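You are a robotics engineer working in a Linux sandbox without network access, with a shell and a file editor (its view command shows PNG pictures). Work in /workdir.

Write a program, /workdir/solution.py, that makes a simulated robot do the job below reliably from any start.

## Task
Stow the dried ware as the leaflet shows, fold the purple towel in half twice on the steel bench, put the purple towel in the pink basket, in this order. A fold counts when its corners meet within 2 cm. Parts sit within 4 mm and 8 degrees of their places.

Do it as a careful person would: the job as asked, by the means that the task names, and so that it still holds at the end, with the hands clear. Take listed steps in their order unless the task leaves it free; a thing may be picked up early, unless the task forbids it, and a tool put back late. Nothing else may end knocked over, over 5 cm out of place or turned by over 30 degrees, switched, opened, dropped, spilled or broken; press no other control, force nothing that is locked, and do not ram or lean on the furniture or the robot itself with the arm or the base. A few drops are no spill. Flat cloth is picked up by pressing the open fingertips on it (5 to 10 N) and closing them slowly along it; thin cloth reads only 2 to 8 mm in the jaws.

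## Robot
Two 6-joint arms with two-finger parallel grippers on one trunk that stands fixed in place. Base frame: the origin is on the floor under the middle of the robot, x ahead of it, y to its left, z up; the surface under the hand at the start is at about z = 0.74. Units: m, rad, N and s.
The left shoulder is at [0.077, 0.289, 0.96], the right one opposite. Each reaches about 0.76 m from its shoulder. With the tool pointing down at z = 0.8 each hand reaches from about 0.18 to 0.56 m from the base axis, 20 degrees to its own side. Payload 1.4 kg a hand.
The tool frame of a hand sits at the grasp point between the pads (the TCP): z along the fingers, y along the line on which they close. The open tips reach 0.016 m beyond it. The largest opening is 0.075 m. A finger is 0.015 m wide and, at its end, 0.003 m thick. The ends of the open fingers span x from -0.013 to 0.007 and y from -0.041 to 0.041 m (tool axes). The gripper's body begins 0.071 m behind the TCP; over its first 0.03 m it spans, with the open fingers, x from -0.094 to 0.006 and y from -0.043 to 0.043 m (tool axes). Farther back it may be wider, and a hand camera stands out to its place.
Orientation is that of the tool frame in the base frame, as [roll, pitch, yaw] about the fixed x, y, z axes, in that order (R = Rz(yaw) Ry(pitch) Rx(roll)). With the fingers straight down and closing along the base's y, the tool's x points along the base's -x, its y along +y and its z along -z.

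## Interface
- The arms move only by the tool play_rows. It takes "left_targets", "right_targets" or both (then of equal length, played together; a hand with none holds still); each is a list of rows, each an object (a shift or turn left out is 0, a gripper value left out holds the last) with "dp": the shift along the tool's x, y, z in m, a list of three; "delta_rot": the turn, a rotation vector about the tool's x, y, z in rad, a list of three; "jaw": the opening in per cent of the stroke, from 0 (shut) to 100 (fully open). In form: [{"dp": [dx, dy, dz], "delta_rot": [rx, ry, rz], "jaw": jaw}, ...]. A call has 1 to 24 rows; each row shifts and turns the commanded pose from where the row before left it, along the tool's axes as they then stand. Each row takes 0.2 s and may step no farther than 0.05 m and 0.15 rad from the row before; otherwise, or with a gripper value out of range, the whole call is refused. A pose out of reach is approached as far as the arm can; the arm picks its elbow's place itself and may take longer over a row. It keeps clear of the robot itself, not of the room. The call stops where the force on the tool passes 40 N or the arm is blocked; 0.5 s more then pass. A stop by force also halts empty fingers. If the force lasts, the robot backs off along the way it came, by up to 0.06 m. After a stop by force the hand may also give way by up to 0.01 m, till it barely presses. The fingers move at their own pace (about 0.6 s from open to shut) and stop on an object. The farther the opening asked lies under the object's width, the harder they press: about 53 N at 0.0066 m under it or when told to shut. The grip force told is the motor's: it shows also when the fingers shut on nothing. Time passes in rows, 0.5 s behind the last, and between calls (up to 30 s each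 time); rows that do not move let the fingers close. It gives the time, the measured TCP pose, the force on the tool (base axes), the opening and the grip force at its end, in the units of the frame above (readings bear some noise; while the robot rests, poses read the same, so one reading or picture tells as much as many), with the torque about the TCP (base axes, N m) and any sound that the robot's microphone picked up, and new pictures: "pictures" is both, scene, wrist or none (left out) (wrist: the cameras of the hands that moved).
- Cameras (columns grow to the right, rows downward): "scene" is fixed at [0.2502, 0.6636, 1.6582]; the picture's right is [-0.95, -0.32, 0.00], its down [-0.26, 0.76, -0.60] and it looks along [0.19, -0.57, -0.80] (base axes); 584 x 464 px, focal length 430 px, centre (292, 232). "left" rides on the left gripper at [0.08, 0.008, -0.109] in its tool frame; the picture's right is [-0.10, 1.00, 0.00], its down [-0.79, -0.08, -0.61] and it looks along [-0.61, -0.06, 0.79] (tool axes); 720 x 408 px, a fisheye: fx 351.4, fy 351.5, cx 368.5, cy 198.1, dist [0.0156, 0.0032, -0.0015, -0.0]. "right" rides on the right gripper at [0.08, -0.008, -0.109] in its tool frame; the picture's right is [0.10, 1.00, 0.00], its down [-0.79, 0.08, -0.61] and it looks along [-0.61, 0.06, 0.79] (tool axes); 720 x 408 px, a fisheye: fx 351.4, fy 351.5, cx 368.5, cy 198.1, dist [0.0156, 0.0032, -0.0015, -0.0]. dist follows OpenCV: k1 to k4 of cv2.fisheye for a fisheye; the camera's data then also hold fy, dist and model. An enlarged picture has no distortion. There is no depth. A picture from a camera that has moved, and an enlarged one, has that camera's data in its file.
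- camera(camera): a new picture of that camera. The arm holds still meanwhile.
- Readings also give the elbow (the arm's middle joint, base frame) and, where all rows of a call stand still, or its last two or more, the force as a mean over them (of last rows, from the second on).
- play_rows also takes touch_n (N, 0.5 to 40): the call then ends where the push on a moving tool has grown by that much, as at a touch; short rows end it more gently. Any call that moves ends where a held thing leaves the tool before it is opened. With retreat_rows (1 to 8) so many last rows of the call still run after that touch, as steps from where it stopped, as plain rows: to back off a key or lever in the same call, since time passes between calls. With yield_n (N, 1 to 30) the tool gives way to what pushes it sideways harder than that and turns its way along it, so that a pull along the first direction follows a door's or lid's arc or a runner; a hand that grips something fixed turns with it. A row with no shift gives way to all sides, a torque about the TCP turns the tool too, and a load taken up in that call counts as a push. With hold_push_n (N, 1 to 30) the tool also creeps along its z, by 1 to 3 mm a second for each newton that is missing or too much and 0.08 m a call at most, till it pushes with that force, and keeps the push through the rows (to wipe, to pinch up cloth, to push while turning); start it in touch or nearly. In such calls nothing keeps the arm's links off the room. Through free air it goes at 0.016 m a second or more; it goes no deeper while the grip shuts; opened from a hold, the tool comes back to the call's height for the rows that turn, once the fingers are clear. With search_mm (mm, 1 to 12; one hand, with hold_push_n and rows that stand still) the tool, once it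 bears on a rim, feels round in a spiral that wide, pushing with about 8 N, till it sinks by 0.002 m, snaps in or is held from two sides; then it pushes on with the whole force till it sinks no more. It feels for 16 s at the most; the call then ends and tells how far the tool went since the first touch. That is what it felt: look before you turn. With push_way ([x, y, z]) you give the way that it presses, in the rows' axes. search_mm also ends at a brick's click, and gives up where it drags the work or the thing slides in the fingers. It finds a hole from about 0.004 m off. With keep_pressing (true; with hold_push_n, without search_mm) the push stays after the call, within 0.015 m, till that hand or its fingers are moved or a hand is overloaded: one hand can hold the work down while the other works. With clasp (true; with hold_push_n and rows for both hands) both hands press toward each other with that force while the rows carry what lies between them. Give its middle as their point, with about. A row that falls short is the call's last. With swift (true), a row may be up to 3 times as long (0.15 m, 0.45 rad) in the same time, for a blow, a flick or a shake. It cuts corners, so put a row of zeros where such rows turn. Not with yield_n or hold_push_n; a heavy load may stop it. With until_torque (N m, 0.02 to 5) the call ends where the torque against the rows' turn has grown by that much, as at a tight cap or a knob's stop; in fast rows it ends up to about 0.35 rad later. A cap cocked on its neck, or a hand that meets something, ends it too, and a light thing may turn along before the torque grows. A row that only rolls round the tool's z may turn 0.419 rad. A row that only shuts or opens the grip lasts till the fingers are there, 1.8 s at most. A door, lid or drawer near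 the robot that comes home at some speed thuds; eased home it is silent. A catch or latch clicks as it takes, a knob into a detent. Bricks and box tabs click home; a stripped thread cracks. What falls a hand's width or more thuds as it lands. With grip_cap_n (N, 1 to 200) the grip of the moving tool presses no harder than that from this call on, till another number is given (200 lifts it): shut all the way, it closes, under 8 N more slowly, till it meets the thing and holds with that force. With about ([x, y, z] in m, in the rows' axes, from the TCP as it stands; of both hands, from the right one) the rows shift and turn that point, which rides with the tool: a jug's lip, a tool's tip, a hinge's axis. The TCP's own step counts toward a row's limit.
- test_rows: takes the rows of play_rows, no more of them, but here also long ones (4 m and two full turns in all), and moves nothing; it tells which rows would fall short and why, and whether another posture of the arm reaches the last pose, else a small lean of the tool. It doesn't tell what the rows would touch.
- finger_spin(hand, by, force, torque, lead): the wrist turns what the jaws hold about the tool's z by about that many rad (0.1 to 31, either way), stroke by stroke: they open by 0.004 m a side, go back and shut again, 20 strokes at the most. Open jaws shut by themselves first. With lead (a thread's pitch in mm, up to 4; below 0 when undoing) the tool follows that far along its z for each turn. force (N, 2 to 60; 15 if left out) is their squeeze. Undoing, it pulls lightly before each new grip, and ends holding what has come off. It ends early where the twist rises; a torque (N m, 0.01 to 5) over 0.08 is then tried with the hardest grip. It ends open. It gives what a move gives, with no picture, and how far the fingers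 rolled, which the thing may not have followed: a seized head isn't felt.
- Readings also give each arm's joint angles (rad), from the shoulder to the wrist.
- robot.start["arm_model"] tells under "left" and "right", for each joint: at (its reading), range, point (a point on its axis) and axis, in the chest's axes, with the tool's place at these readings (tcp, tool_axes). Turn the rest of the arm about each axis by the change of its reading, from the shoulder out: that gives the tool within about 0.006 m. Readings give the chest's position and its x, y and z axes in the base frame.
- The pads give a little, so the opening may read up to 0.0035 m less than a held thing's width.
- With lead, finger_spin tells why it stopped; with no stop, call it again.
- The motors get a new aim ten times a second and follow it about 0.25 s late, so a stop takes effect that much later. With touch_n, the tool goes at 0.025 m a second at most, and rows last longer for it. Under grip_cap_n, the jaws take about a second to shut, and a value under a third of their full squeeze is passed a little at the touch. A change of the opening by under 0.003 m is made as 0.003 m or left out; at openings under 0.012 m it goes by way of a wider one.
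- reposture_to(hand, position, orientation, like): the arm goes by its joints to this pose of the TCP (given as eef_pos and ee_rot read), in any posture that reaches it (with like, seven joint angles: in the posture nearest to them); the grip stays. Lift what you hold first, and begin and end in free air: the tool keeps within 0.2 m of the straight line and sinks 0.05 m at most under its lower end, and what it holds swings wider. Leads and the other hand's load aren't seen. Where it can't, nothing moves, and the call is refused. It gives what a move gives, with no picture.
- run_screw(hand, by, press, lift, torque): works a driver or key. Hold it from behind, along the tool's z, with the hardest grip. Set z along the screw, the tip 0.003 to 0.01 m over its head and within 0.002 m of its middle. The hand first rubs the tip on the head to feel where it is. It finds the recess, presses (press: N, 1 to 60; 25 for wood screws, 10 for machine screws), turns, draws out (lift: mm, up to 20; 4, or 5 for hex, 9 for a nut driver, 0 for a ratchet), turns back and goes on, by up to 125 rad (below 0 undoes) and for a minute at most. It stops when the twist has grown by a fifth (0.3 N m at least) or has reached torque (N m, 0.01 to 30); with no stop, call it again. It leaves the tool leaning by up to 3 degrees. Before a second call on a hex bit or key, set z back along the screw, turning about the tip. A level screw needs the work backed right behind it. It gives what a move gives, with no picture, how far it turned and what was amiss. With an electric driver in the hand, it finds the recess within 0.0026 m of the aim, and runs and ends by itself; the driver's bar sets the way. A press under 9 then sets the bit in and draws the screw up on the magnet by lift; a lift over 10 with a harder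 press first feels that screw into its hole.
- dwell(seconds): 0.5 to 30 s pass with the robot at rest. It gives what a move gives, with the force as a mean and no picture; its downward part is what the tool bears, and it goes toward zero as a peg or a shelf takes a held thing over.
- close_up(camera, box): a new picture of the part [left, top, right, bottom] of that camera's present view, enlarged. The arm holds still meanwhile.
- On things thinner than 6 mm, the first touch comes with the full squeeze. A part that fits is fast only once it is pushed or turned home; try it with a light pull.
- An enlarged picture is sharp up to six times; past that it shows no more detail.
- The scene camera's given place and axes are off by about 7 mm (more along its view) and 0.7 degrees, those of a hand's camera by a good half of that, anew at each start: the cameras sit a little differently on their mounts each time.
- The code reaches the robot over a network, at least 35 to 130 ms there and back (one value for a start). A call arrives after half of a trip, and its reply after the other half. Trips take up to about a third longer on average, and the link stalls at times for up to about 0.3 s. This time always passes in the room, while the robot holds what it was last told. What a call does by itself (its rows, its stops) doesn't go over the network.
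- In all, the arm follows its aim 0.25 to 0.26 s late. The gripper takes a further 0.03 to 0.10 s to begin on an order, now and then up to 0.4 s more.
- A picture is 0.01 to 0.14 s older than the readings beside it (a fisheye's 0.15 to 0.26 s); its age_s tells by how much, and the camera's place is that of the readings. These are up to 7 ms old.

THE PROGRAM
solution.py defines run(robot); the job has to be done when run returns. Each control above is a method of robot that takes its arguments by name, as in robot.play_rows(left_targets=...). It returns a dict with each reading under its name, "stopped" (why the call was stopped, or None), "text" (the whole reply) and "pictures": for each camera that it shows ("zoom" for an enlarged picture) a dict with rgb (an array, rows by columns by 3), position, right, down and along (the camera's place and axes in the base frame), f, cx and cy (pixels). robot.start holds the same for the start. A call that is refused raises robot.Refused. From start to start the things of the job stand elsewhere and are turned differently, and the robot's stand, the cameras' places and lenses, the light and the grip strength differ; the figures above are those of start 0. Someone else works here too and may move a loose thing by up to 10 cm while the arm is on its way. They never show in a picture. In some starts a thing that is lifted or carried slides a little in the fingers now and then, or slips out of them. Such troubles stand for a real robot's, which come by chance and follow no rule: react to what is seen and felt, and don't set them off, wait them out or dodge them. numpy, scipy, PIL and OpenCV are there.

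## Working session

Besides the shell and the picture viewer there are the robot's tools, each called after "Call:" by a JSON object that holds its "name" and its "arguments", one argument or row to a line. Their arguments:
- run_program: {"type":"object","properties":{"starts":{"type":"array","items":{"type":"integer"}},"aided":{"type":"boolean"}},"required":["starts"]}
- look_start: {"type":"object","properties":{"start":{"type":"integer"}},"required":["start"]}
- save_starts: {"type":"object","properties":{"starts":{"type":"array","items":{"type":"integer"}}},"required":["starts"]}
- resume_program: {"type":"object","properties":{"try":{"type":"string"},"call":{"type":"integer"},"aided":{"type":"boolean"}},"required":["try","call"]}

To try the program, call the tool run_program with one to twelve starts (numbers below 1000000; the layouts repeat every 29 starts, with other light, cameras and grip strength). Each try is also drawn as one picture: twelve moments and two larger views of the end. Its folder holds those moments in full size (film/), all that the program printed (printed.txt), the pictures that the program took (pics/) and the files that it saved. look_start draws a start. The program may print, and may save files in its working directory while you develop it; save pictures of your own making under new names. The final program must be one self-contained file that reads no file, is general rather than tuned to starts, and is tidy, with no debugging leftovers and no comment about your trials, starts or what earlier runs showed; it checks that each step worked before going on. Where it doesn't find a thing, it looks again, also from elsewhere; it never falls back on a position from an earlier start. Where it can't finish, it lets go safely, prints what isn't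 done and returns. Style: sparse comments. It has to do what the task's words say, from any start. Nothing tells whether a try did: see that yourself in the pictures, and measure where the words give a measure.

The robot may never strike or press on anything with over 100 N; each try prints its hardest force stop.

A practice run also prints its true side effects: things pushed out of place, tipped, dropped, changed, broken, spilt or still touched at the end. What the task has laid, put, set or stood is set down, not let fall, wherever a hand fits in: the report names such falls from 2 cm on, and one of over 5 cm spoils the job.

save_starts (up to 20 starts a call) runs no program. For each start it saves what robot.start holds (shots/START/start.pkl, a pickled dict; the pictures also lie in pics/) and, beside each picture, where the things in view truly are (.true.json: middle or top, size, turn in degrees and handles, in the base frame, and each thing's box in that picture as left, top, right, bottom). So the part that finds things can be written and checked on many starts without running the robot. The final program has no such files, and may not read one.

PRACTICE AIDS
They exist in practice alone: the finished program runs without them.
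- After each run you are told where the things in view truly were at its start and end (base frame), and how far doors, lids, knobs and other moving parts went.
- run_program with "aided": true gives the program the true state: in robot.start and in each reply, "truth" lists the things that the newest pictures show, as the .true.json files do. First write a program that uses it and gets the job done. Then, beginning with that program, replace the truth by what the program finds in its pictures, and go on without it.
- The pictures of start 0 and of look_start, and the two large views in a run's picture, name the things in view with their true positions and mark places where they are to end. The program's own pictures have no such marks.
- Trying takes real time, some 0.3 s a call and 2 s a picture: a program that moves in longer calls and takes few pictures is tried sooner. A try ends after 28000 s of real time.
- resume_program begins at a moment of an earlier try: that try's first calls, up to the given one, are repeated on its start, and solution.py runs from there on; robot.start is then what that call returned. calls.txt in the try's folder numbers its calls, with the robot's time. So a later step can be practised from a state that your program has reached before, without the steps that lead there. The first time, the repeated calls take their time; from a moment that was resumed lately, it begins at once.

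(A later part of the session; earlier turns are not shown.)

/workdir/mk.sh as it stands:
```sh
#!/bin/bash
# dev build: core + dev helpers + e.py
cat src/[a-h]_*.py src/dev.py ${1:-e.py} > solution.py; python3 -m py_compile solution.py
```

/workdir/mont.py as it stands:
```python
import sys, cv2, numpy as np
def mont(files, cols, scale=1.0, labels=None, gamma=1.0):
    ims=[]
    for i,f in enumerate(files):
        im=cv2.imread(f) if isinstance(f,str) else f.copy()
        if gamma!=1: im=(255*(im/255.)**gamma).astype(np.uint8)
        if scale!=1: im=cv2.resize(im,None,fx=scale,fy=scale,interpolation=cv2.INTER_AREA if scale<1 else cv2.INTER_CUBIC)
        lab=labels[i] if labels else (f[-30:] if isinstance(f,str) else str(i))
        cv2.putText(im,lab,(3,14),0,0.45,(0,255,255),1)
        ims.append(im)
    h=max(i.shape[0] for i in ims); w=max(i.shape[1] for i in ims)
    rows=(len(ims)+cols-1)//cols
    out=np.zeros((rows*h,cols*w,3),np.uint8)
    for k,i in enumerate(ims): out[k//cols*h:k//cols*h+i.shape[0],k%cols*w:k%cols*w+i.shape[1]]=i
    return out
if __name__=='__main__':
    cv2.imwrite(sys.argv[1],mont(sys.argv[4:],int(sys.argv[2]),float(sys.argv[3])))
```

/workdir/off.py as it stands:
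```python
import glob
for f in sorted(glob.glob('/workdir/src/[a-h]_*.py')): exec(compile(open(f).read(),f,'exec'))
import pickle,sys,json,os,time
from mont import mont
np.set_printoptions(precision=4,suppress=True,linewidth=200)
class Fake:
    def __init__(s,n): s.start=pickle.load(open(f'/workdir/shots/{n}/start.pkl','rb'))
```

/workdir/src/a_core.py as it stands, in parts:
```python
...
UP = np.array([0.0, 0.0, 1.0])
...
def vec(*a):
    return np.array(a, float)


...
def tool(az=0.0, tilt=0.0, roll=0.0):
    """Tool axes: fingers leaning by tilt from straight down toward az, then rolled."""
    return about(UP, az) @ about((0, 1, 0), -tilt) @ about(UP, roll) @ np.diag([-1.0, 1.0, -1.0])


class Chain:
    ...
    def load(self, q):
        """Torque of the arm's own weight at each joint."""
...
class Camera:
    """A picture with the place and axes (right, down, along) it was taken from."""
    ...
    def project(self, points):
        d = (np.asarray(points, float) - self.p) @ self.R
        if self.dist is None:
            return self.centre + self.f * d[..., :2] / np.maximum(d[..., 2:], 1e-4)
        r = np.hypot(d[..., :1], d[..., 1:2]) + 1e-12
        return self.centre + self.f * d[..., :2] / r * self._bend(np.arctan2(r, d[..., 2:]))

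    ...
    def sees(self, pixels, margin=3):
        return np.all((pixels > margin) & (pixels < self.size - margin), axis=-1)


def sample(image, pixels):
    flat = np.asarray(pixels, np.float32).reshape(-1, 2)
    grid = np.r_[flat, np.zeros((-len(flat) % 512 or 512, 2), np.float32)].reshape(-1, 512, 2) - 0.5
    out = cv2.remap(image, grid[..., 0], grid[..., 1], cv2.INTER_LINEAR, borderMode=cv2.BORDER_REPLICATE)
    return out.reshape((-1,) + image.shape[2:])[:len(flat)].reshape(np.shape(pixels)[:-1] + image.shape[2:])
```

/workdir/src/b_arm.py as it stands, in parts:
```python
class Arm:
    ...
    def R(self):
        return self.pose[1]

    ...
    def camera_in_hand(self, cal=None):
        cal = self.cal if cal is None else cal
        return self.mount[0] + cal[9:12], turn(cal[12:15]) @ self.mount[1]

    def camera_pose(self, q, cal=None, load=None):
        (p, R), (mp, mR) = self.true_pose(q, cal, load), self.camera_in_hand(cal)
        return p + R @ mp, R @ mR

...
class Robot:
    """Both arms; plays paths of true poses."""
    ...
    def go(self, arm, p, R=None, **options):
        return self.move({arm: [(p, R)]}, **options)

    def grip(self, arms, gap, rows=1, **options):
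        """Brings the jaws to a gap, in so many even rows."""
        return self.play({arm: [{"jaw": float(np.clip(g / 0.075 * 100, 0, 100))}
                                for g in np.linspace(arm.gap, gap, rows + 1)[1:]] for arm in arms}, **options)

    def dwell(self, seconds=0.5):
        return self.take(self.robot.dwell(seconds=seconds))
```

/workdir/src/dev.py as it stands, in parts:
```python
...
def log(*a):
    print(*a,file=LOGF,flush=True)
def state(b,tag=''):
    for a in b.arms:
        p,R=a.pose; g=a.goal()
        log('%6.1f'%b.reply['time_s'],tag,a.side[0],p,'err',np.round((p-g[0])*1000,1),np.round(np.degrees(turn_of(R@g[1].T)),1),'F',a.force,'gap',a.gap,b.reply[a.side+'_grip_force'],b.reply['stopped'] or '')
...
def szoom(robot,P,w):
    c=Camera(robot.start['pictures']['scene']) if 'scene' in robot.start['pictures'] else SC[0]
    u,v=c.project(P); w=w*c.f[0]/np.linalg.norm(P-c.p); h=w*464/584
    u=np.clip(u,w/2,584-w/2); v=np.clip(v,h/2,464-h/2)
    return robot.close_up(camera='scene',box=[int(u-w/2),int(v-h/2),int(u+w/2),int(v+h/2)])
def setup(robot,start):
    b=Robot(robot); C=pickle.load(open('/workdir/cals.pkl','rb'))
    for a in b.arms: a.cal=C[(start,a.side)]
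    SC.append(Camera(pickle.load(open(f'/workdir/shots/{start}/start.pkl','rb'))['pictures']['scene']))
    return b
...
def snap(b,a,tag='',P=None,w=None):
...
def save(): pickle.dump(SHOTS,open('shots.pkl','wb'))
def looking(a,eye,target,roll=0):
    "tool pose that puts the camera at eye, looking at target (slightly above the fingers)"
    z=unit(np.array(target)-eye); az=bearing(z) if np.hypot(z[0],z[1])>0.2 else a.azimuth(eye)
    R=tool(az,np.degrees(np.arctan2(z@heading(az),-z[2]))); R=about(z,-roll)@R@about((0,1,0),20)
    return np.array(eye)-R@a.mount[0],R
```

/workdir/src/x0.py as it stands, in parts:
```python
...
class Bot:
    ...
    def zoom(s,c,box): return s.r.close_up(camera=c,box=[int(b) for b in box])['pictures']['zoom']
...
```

Call:
{"name": "run_program", "arguments": {
  "starts": [1],
  "aided": true
}}

```text
start 1: the program crashed; ended at 21 s after 20 calls; force stops 1, the hardest at 40 N; side effects: none; picture: runs/007_start1/film.png
truly, at the start (base frame, m): ware stand middle [0.645, -0.081, 0.881], turned -90.0 degrees; large nesting basin middle [0.472, -0.532, 0.773], turned -90.0 degrees; small nesting basin middle [0.315, -0.395, 0.77], turned -90.0 degrees; blue-rimmed rice bowl middle [0.4, 0.31, 0.771], turned -90.0 degrees; blue-rimmed rice bowl middle [0.289, 0.411, 0.771], turned -90.0 degrees; blue-rimmed rice bowl middle [0.289, 0.209, 0.771], turned -90.0 degrees; blue-rimmed rice bowl middle [0.511, 0.411, 0.771], turned -90.0 degrees; blue-rimmed rice bowl middle [0.511, 0.209, 0.771], turned -90.0 degrees; blue-rimmed rice bowl middle [0.29, -0.568, 0.771], turned -90.0 degrees; short ladle middle [0.629, -0.47, 0.753], turned -90.0 degrees; short ladle middle [0.685, -0.51, 0.753], turned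 90.0 degrees; short ladle middle [0.741, -0.47, 0.753], turned -90.0 degrees; purple towel middle [0.362, -0.088, 0.755], its own corners [[0.415, -0.128, 0.741], [0.387, -0.032, 0.741], [0.278, 0.004, 0.742], [0.32, -0.244, 0.745]], 45% lying open; steel bench top [0.62, -0.28, 0.74], turned -90.0 degrees; ware basket top [0.685, 0.272, 0.744], turned -93.0 degrees; blue draining tray middle [0.4, -0.47, 0.745], turned -90.0 degrees
truly, at the end (base frame, m): ware stand middle [0.645, -0.081, 0.881], turned -90.0 degrees; large nesting basin middle [0.472, -0.532, 0.773], turned -90.0 degrees; small nesting basin middle [0.315, -0.395, 0.77], turned -90.0 degrees; blue-rimmed rice bowl middle [0.4, 0.31, 0.771], turned -90.0 degrees; blue-rimmed rice bowl middle [0.289, 0.411, 0.771], turned -90.0 degrees; blue-rimmed rice bowl middle [0.289, 0.209, 0.771], turned -90.0 degrees; blue-rimmed rice bowl middle [0.511, 0.411, 0.771], turned -90.0 degrees; blue-rimmed rice bowl middle [0.511, 0.209, 0.771], turned -90.0 degrees; blue-rimmed rice bowl middle [0.29, -0.568, 0.771], turned -90.0 degrees; short ladle middle [0.629, -0.47, 0.753], turned -90.0 degrees; short ladle middle [0.685, -0.51, 0.753], turned 90.0 degrees; short ladle middle [0.741, -0.47, 0.753], turned -90.0 degrees; purple towel middle [0.362, -0.088, 0.755], its own corners [[0.415, -0.128, 0.741], [0.387, -0.032, 0.741], [0.278, 0.004, 0.742], [0.32, -0.244, 0.745]], 45% lying open; steel bench top [0.62, -0.28, 0.74], turned -90.0 degrees; ware basket top [0.685, 0.272, 0.744], turned -93.0 degrees; blue draining tray middle [0.4, -0.47, 0.745], turned -90.0 degrees
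Traceback (most recent call last):
  File "solution.py", line 391, in run
    see(L,(0.25,0.05,0.84),(0.29,0.21,0.77),350,tag='bowl')
    ~~~^^^^^^^^^^^^^^^^^^^^^^^^^^^^^^^^^^^^^^^^^^^^^^^^^^^^
  File "solution.py", line 380, in see
    p,Rm=looking(a,vec(*eye),vec(*tg),roll); b.go(a,p,Rm); state(b,tag); q=a.q; b.dwell(0.5); log('creep',np.degrees(a.q-q))
                                             ~~~~^^^^^^^^
  File "solution.py", line 325, in go
    return self.move({arm: [(p, R)]}, **options)
           ~~~~~~~~~^^^^^^^^^^^^^^^^^^^^^^^^^^^^
  File "solution.py", line 312, in move
    poses[arm] += [arm.leaned(*blend(now[arm], to[arm], (i + 1) / n)) for i in range(n)]
                   ~~~~~~~~~~^^^^^^^^^^^^^^^^^^^^^^^^^^^^^^^^^^^^^^^^
  File "solution.py", line 256, in leaned
    raise GiveUp(f"the {self.side} hand cannot reach {np.round(p, 3)}")
<run_path>.GiveUp: the left hand cannot reach [0.303 0.181 0.839]
```

```bash
cd /workdir; grep -v ' r \[' runs/007_start1/log.txt | cut -c1-230; python3 - <<'E'
from off import *
S=pickle.load(open('runs/007_start1/shots.pkl','rb'))
ims=[s['data']['rgb'][::-1,::-1,::-1].copy() for s in S if 'dist' not in s['data']]
cv2.imwrite('v/a.png',mont(ims,3,0.9))
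E
```

```text
   6.4 leaflet l [ 0.7487 -0.0092  0.8783] err [-0.5  0.4 -0.7] [0.1 0.1 0. ] F [-3.6  2.5 -0.3] gap 0.0749 0.1 stopped in row 12 (left hand): the arm was blocked; the commanded pose is now the measured one
creep [0.     1.8335 2.4064 2.0626 0.     0.    ]
  10.9 ring l [0.5885 0.0546 0.8533] err [ 0.4 -0.1  0.6] [-0.  -0.2  0. ] F [-5.2  2.2  0.5] gap 0.0749 0.2 
creep [ 0.1146  0.2292  0.5157  0.4011  0.     -0.2292]
  14.4 pegs l [0.5786 0.0138 1.0453] err [-0.6  0.3 -4.2] [ 0.6  0.9 -0.2] F [ 2.4 -1.7  0.9] gap 0.0749 0.2 
creep [ 0.      0.     -0.1719  0.      0.      0.    ]
  17.0 pegs l [0.6405 0.0016 1.0246] err [-1.7  1.8 -3.3] [ 0.2  0.5 -0.1] F [-5.3  1.4 -2.3] gap 0.0749 0.0 
creep [ 0.      0.0573 -0.2865  0.      0.      0.    ]
```

View /workdir/v/a.png

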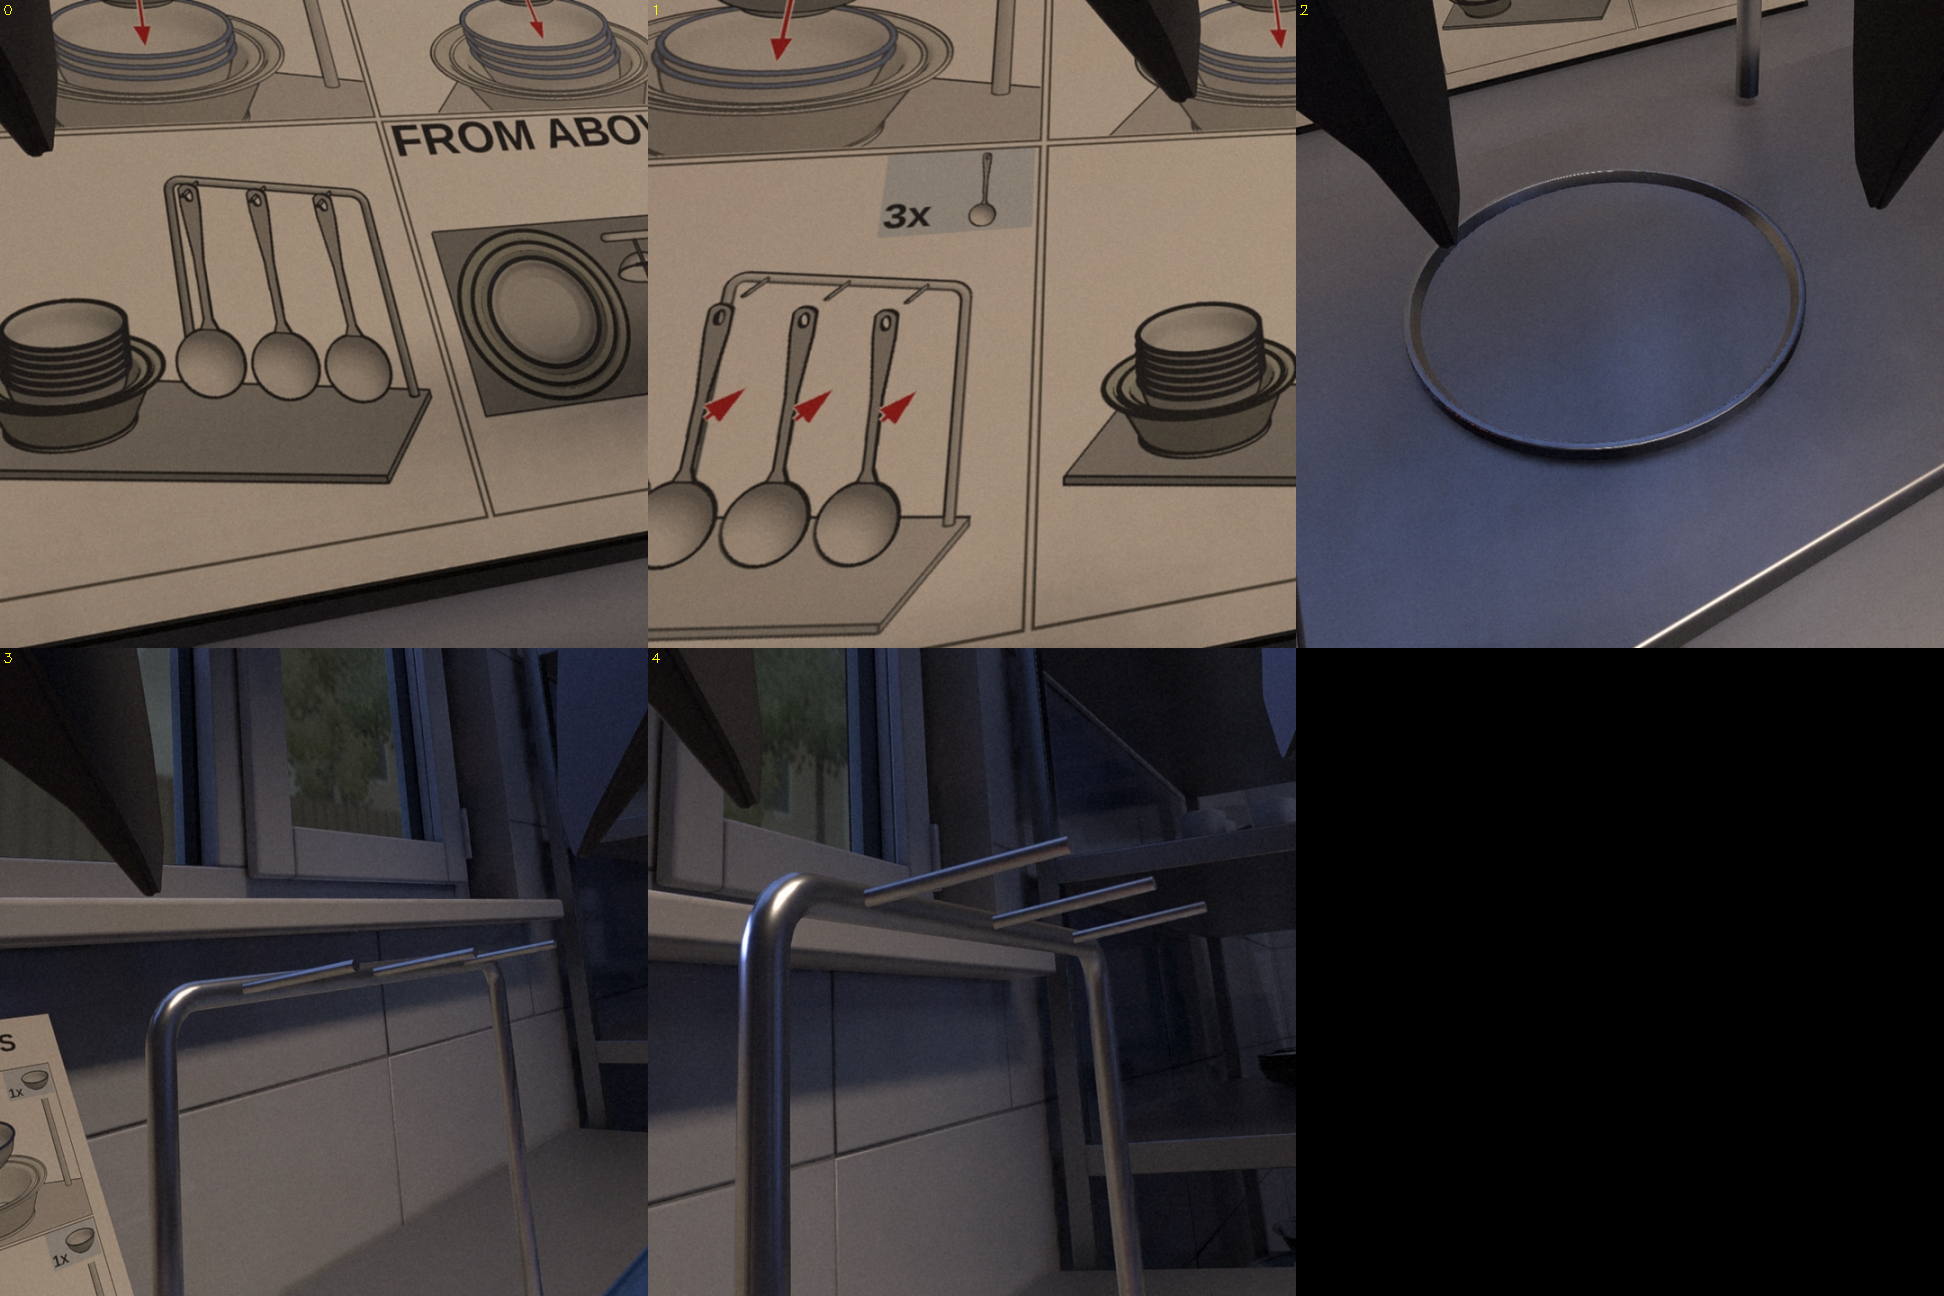

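```bash
cd /workdir; cat > e.py <<'E'
def run(robot):
  try:
    b=setup(robot,1); L,R=b.arms
    def see(a,eye,tg,w=None,roll=0,tag=''):
        try:
            p,Rm=looking(a,vec(*eye),vec(*tg),roll); b.go(a,p,Rm,rest=3)
        except GiveUp as e:
            log(e); return
        state(b,tag); q=a.q; b.dwell(0.5); log('creep',np.degrees(a.q-q))
        snap(b,a,tag)
        if w: snap(b,a,tag,vec(*tg),w)
    b.go(R,(0.3,-0.45,0.98),tool())
    b.go(L,(0.45,0.15,0.98),tool(0,30))
    see(L,(0.52,0.04,0.90),(0.85,-0.085,0.79),100,tag='leaflet')
    see(L,(0.46,0.06,1.0),(0.62,0.04,0.745),250,tag='ring')
    see(L,(0.50,0.10,1.06),(0.70,-0.17,1.0),200,tag='pegs')
    b.go(L,(0.35,0.2,0.98),tool(0,10))
    b.go(R,(0.4,-0.3,0.98),tool(0,20))
    see(R,(0.45,-0.2,0.95),(0.70,-0.18,1.0),300,tag='pegs')
    see(R,(0.42,-0.15,1.02),(0.68,-0.12,0.745),None,tag='plate')
    see(R,(0.5,-0.4,1.02),(0.70,-0.2,1.0),200,tag='pegs')
    see(R,(0.5,-0.47,1.0),(0.63,-0.47,0.755),380,tag='ladle')
    see(R,(0.47,-0.42,0.90),(0.63,-0.47,0.755),400,tag='ladle')
    b.go(R,(0.4,-0.2,0.98),tool(0,10))
    b.go(R,(0.36,-0.25,0.85),tool(-17,25,-60),rest=3); b.dwell(); snap(b,R,'basin'); snap(b,R,'basin',vec(.35,-.42,.77),400)
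    b.go(R,(0.35,-0.3,0.98),tool(0,10))
    b.grip([R],0.0); b.dwell(); snap(b,R,'shut',R.p,150)
    b.grip([R],0.03); b.dwell(); snap(b,R,'half',R.p,200)
    szoom(robot,R.p+UP*0.07,0.3)
    szoom(robot,vec(.4,-.47,.77),0.4)
  finally: save()
E
./mk.sh
```

```text
(no output)
```

Call:
{"name": "run_program", "arguments": {
  "starts": [1],
  "aided": true
}}

```text
start 1: the program ran to its end; ended at 57 s after 49 calls; force stops 0; side effects: none; picture: runs/008_start1/film.png
truly, at the start (base frame, m): ware stand middle [0.645, -0.081, 0.881], turned -90.0 degrees; large nesting basin middle [0.472, -0.532, 0.773], turned -90.0 degrees; small nesting basin middle [0.315, -0.395, 0.77], turned -90.0 degrees; blue-rimmed rice bowl middle [0.4, 0.31, 0.771], turned -90.0 degrees; blue-rimmed rice bowl middle [0.289, 0.411, 0.771], turned -90.0 degrees; blue-rimmed rice bowl middle [0.289, 0.209, 0.771], turned -90.0 degrees; blue-rimmed rice bowl middle [0.511, 0.411, 0.771], turned -90.0 degrees; blue-rimmed rice bowl middle [0.511, 0.209, 0.771], turned -90.0 degrees; blue-rimmed rice bowl middle [0.29, -0.568, 0.771], turned -90.0 degrees; short ladle middle [0.629, -0.47, 0.753], turned -90.0 degrees; short ladle middle [0.685, -0.51, 0.753], turned 90.0 degrees; short ladle middle [0.741, -0.47, 0.753], turned -90.0 degrees; purple towel middle [0.362, -0.088, 0.755], its own corners [[0.415, -0.128, 0.741], [0.387, -0.032, 0.741], [0.278, 0.004, 0.742], [0.32, -0.244, 0.745]], 45% lying open; steel bench top [0.62, -0.28, 0.74], turned -90.0 degrees; ware basket top [0.685, 0.272, 0.744], turned -93.0 degrees; blue draining tray middle [0.4, -0.47, 0.745], turned -90.0 degrees
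truly, at the end (base frame, m): ware stand middle [0.645, -0.081, 0.881], turned -90.0 degrees; large nesting basin middle [0.472, -0.532, 0.773], turned -90.0 degrees; small nesting basin middle [0.315, -0.395, 0.77], turned -90.0 degrees; blue-rimmed rice bowl middle [0.4, 0.31, 0.771], turned -90.0 degrees; blue-rimmed rice bowl middle [0.289, 0.411, 0.771], turned -90.0 degrees; blue-rimmed rice bowl middle [0.289, 0.209, 0.771], turned -90.0 degrees; blue-rimmed rice bowl middle [0.511, 0.411, 0.771], turned -90.0 degrees; blue-rimmed rice bowl middle [0.511, 0.209, 0.771], turned -90.0 degrees; blue-rimmed rice bowl middle [0.29, -0.568, 0.771], turned -90.0 degrees; short ladle middle [0.629, -0.47, 0.753], turned -90.0 degrees; short ladle middle [0.685, -0.51, 0.753], turned 90.0 degrees; short ladle middle [0.741, -0.47, 0.753], turned -90.0 degrees; purple towel middle [0.362, -0.088, 0.755], its own corners [[0.415, -0.128, 0.741], [0.387, -0.032, 0.741], [0.278, 0.004, 0.742], [0.32, -0.244, 0.745]], 45% lying open; steel bench top [0.62, -0.28, 0.74], turned -90.0 degrees; ware basket top [0.685, 0.272, 0.744], turned -93.0 degrees; blue draining tray middle [0.4, 0.31, 0.745], turned -90.0 degrees
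```

```bash
cd /workdir; grep -e creep -e cannot -e stopped runs/008_start1/log.txt | cut -c1-230; python3 - <<'E'
from off import *
S=pickle.load(open('runs/008_start1/shots.pkl','rb'))
ims=[s['data']['rgb'][::-1,::-1,::-1].copy() for s in S if 'dist' not in s['data']]
ims=ims[:1]+ims[3:]+sorted(glob.glob('runs/008_start1/pics/*zoom.png'))[-2:]
cv2.imwrite('v/a.png',mont(ims,4,0.68))
E
```

```text
creep [0. 0. 0. 0. 0. 0.]
creep [0. 0. 0. 0. 0. 0.]
creep [0. 0. 0. 0. 0. 0.]
creep [0. 0. 0. 0. 0. 0.]
creep [0. 0. 0. 0. 0. 0.]
creep [0. 0. 0. 0. 0. 0.]
creep [0. 0. 0. 0. 0. 0.]
creep [ 0.      0.     -0.0573  0.      0.0573  0.    ]
```

View /workdir/v/a.png

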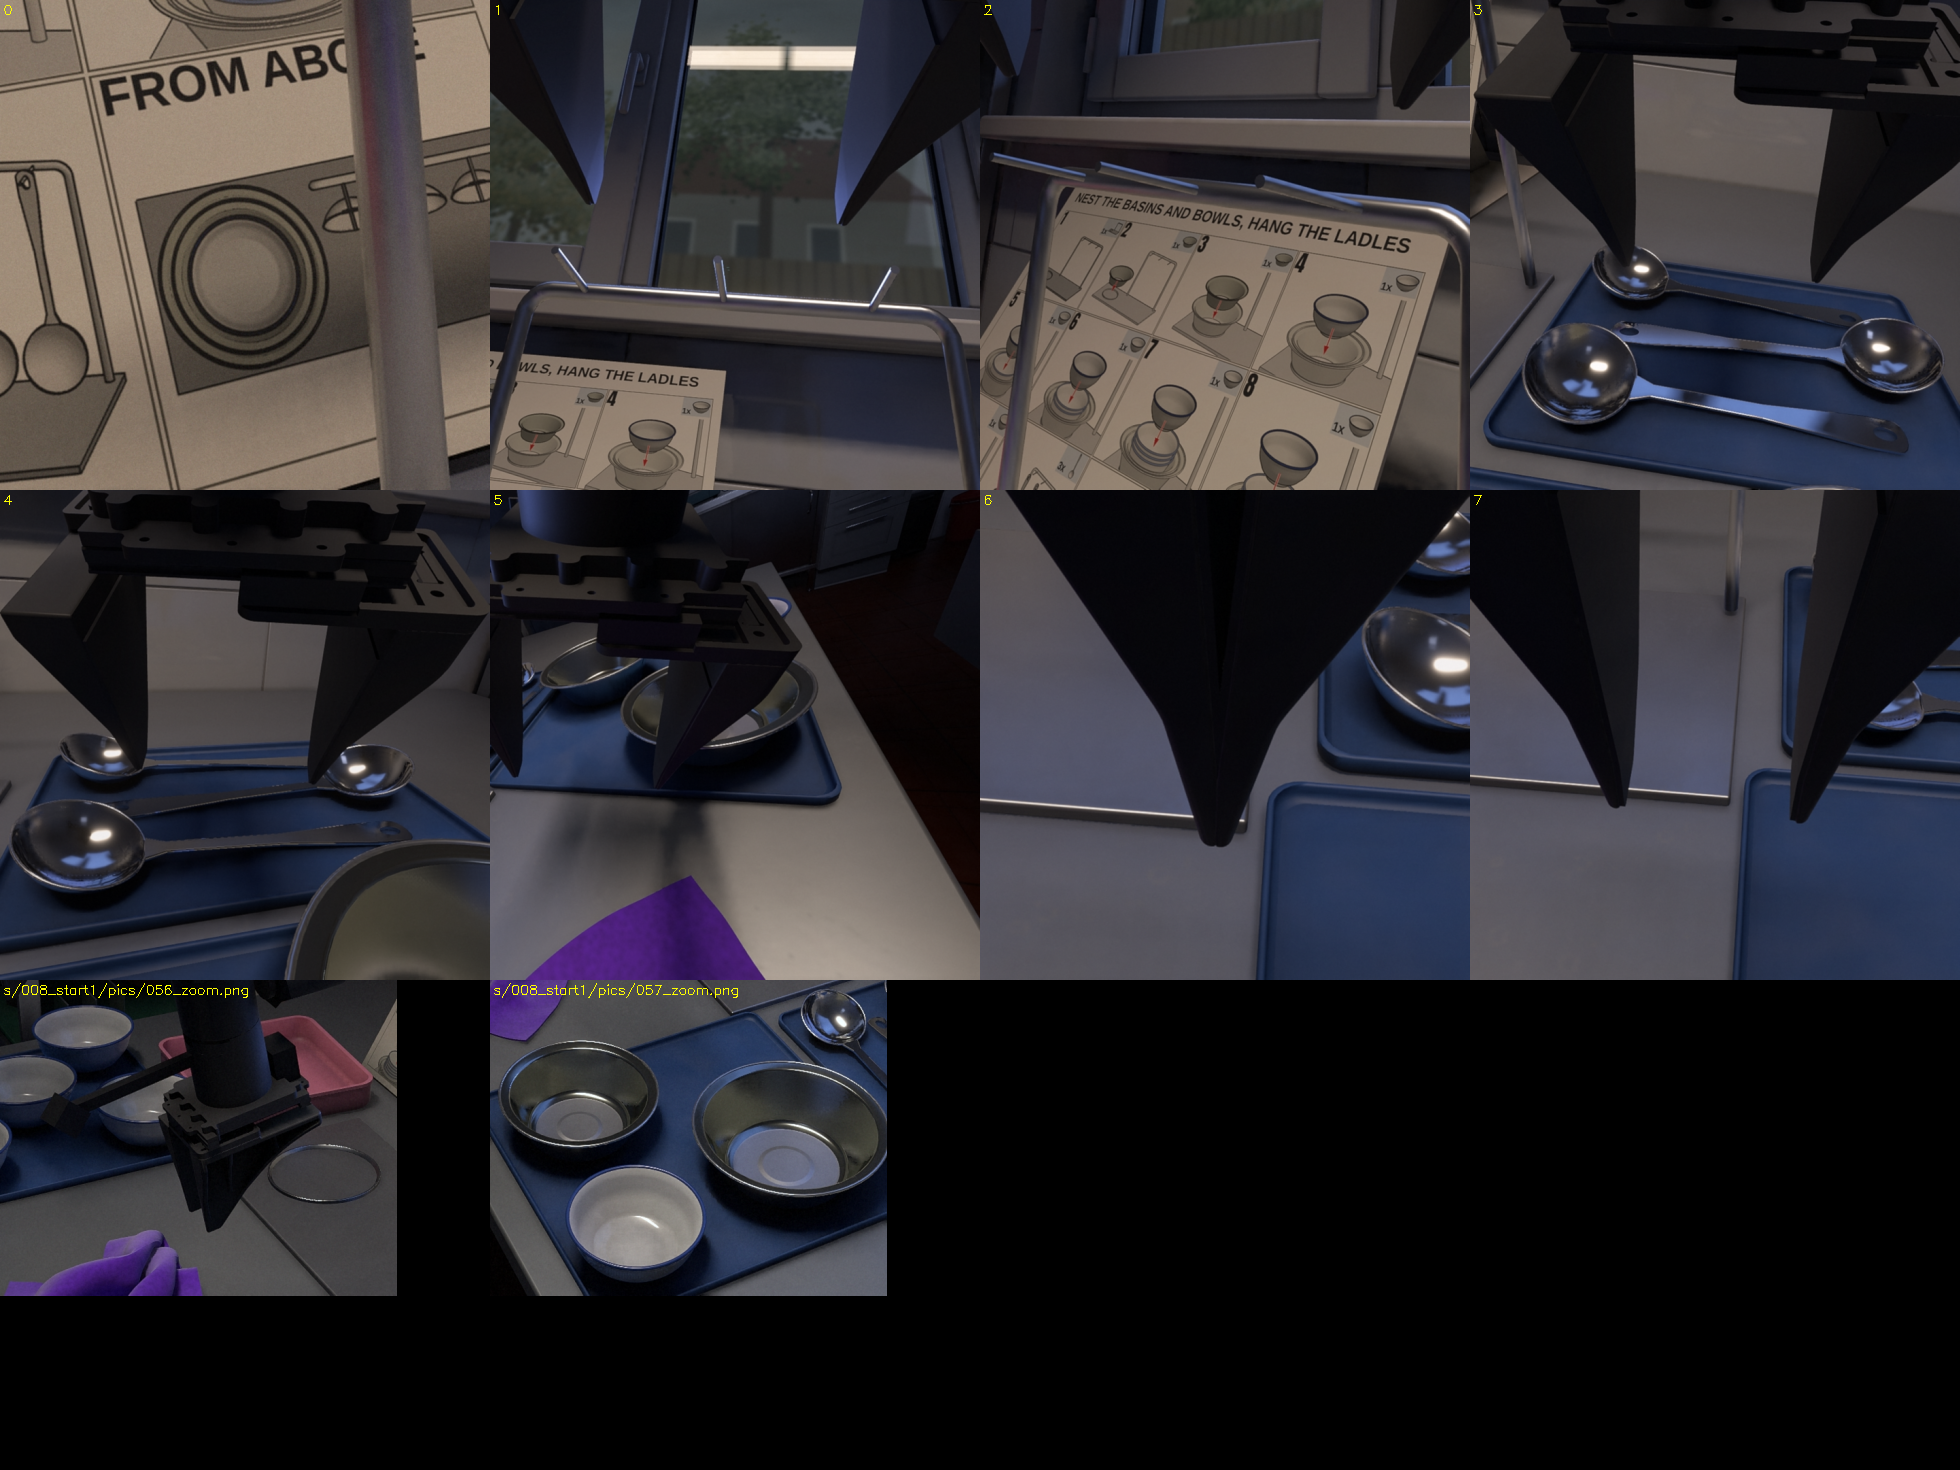

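```bash
cd /workdir; cat >> off.py <<'E'
def load(run,start):
    S=pickle.load(open(f'/workdir/runs/{run}/shots.pkl','rb')); b=Robot(Fake(start))
    for s in S:
        a=getattr(b,s['side']); a.cal=s['cal']; s['cam']=Camera(s['data'],*a.camera_pose(s['q']))
    return S
def rect(cam,o,e1,e2,w,h,res,grid=0.02,gamma=0.7):
    "image of the plane o+e1*s+e2*t; s right, t down"
    s,t=np.meshgrid((np.arange(int(w/res))+.5)*res,(np.arange(int(h/res))+.5)*res)
    P=vec(*o)+s[...,None]*vec(*e1)+t[...,None]*vec(*e2); u=cam.project(P)
    im=sample(cam.rgb,u)[...,::-1]*cam.sees(u)[...,None]; im=np.ascontiguousarray((255*(im/255.)**gamma).astype(np.uint8))
    if grid:
        for a in np.arange(0,w,grid):
            for c in np.arange(0,h,grid): cv2.circle(im,(int(a/res),int(c/res)),1,(0,255,255) if abs(a/grid%5)>.01 or abs(c/grid%5)>.01 else (0,0,255),-1)
    return im
def draw(cam,P,col=(0,255,0),im=None,r=1,gamma=0.7):
    if im is None: im=np.ascontiguousarray((255*(cam.rgb[...,::-1]/255.)**gamma).astype(np.uint8))
    U=np.atleast_2d(P); U=cam.project(U) if U.shape[-1]==3 else U
    for u in U.reshape(-1,2):
        if np.all(np.abs(u)<5000): cv2.circle(im,(int((u[0]-.5)*16),int((u[1]-.5)*16)),int(r*16),col,-1,cv2.LINE_AA,4)
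    return im
E
python3 - <<'E'
from off import *
S=load('008_start1',1); S7=load('007_start1',1)
print([(i,s['tag'],'dist' in s['data']) for i,s in enumerate(S)])
top=lambda c,z:rect(c,(0.76,0.16,z),(0,-1,0),(-1,0,0),0.48,0.24,0.0005)
front=lambda c,x:rect(c,(x,0.0,1.06),(0,-1,0),(0,0,-1),0.32,0.12,0.0004)
ims=[top(S[3]['cam'],.745),top(S[8]['cam'],.745),front(S[7]['cam'],.725),front(S[10]['cam'],.725),front(S[5]['cam'],.725),front(S7[6]['cam'],.725)]
cv2.imwrite('v/a.png',np.vstack([mont(ims[:2],2),cv2.copyMakeBorder(mont(ims[2:],2),0,0,0,320,0)]))
E
```

```text
[(0, 'leaflet', True), (1, 'leaflet', False), (2, 'ring', True), (3, 'ring', False), (4, 'pegs', True), (5, 'pegs', False), (6, 'pegs', True), (7, 'pegs', False), (8, 'plate', True), (9, 'pegs', True), (10, 'pegs', False), (11, 'ladle', True), (12, 'ladle', False), (13, 'ladle', True), (14, 'ladle', False), (15, 'basin', True), (16, 'basin', False), (17, 'shut', False), (18, 'half', False)]
```

View /workdir/v/a.png

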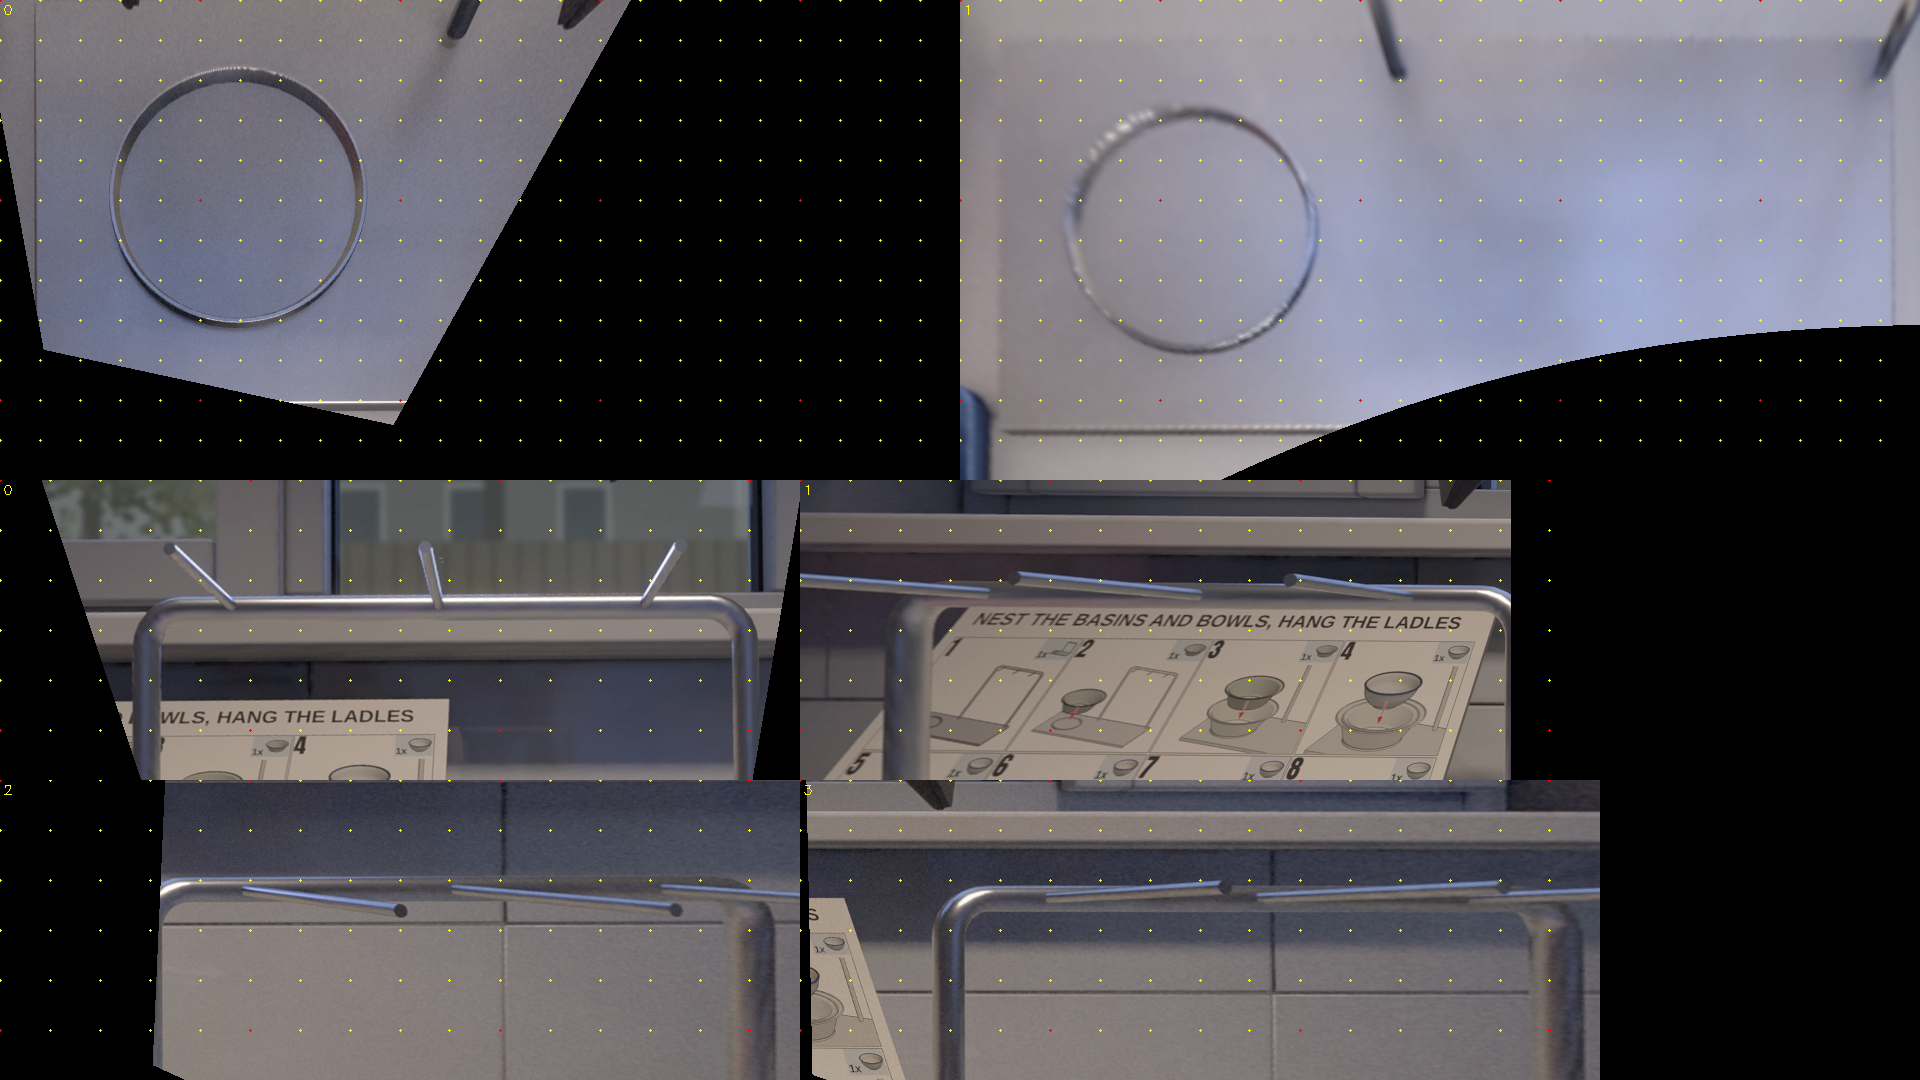

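```bash
cd /workdir
python3 - <<'E'
from off import *
out,st=pickle.load(open('runs/005_start1/cal.pkl','rb'))
b=Robot(Fake(1)); C=pickle.load(open('cals.pkl','rb'))
ims=[]
for h in('left','right'):
    a=getattr(b,h); a.cal=C[(1,h)]
    M=np.percentile(np.array([r['pictures'][h]['rgb'] for hh,r in out if hh==h]),75,axis=0).astype(np.uint8)
    d=dict(st['pictures'][h]); d['rgb']=M; cam=Camera(d,*a.camera_in_hand())
    ims.append(rect(cam,(0.003,-0.1,0.03),(0,1,0),(0,0,-1),0.2,0.12,0.00025,grid=0.01))
    ims.append(rect(cam,(0.02,0.0375*(-a.sign),0.03),(-1,0,0),(0,0,-1),0.14,0.12,0.00025,grid=0.01))
S=load('008_start1',1)
ims.append(rect(S[12]['cam'],(0.70,-0.32,0.752),(0,-1,0),(-1,0,0),0.30,0.13,0.0004,grid=0.01))
from off import *
c=[Camera(r['pictures'][h]) for h,r in out][24+13]
cv2.imwrite('v/a.png',mont(ims,2))
E
```

```text
(no output)
```

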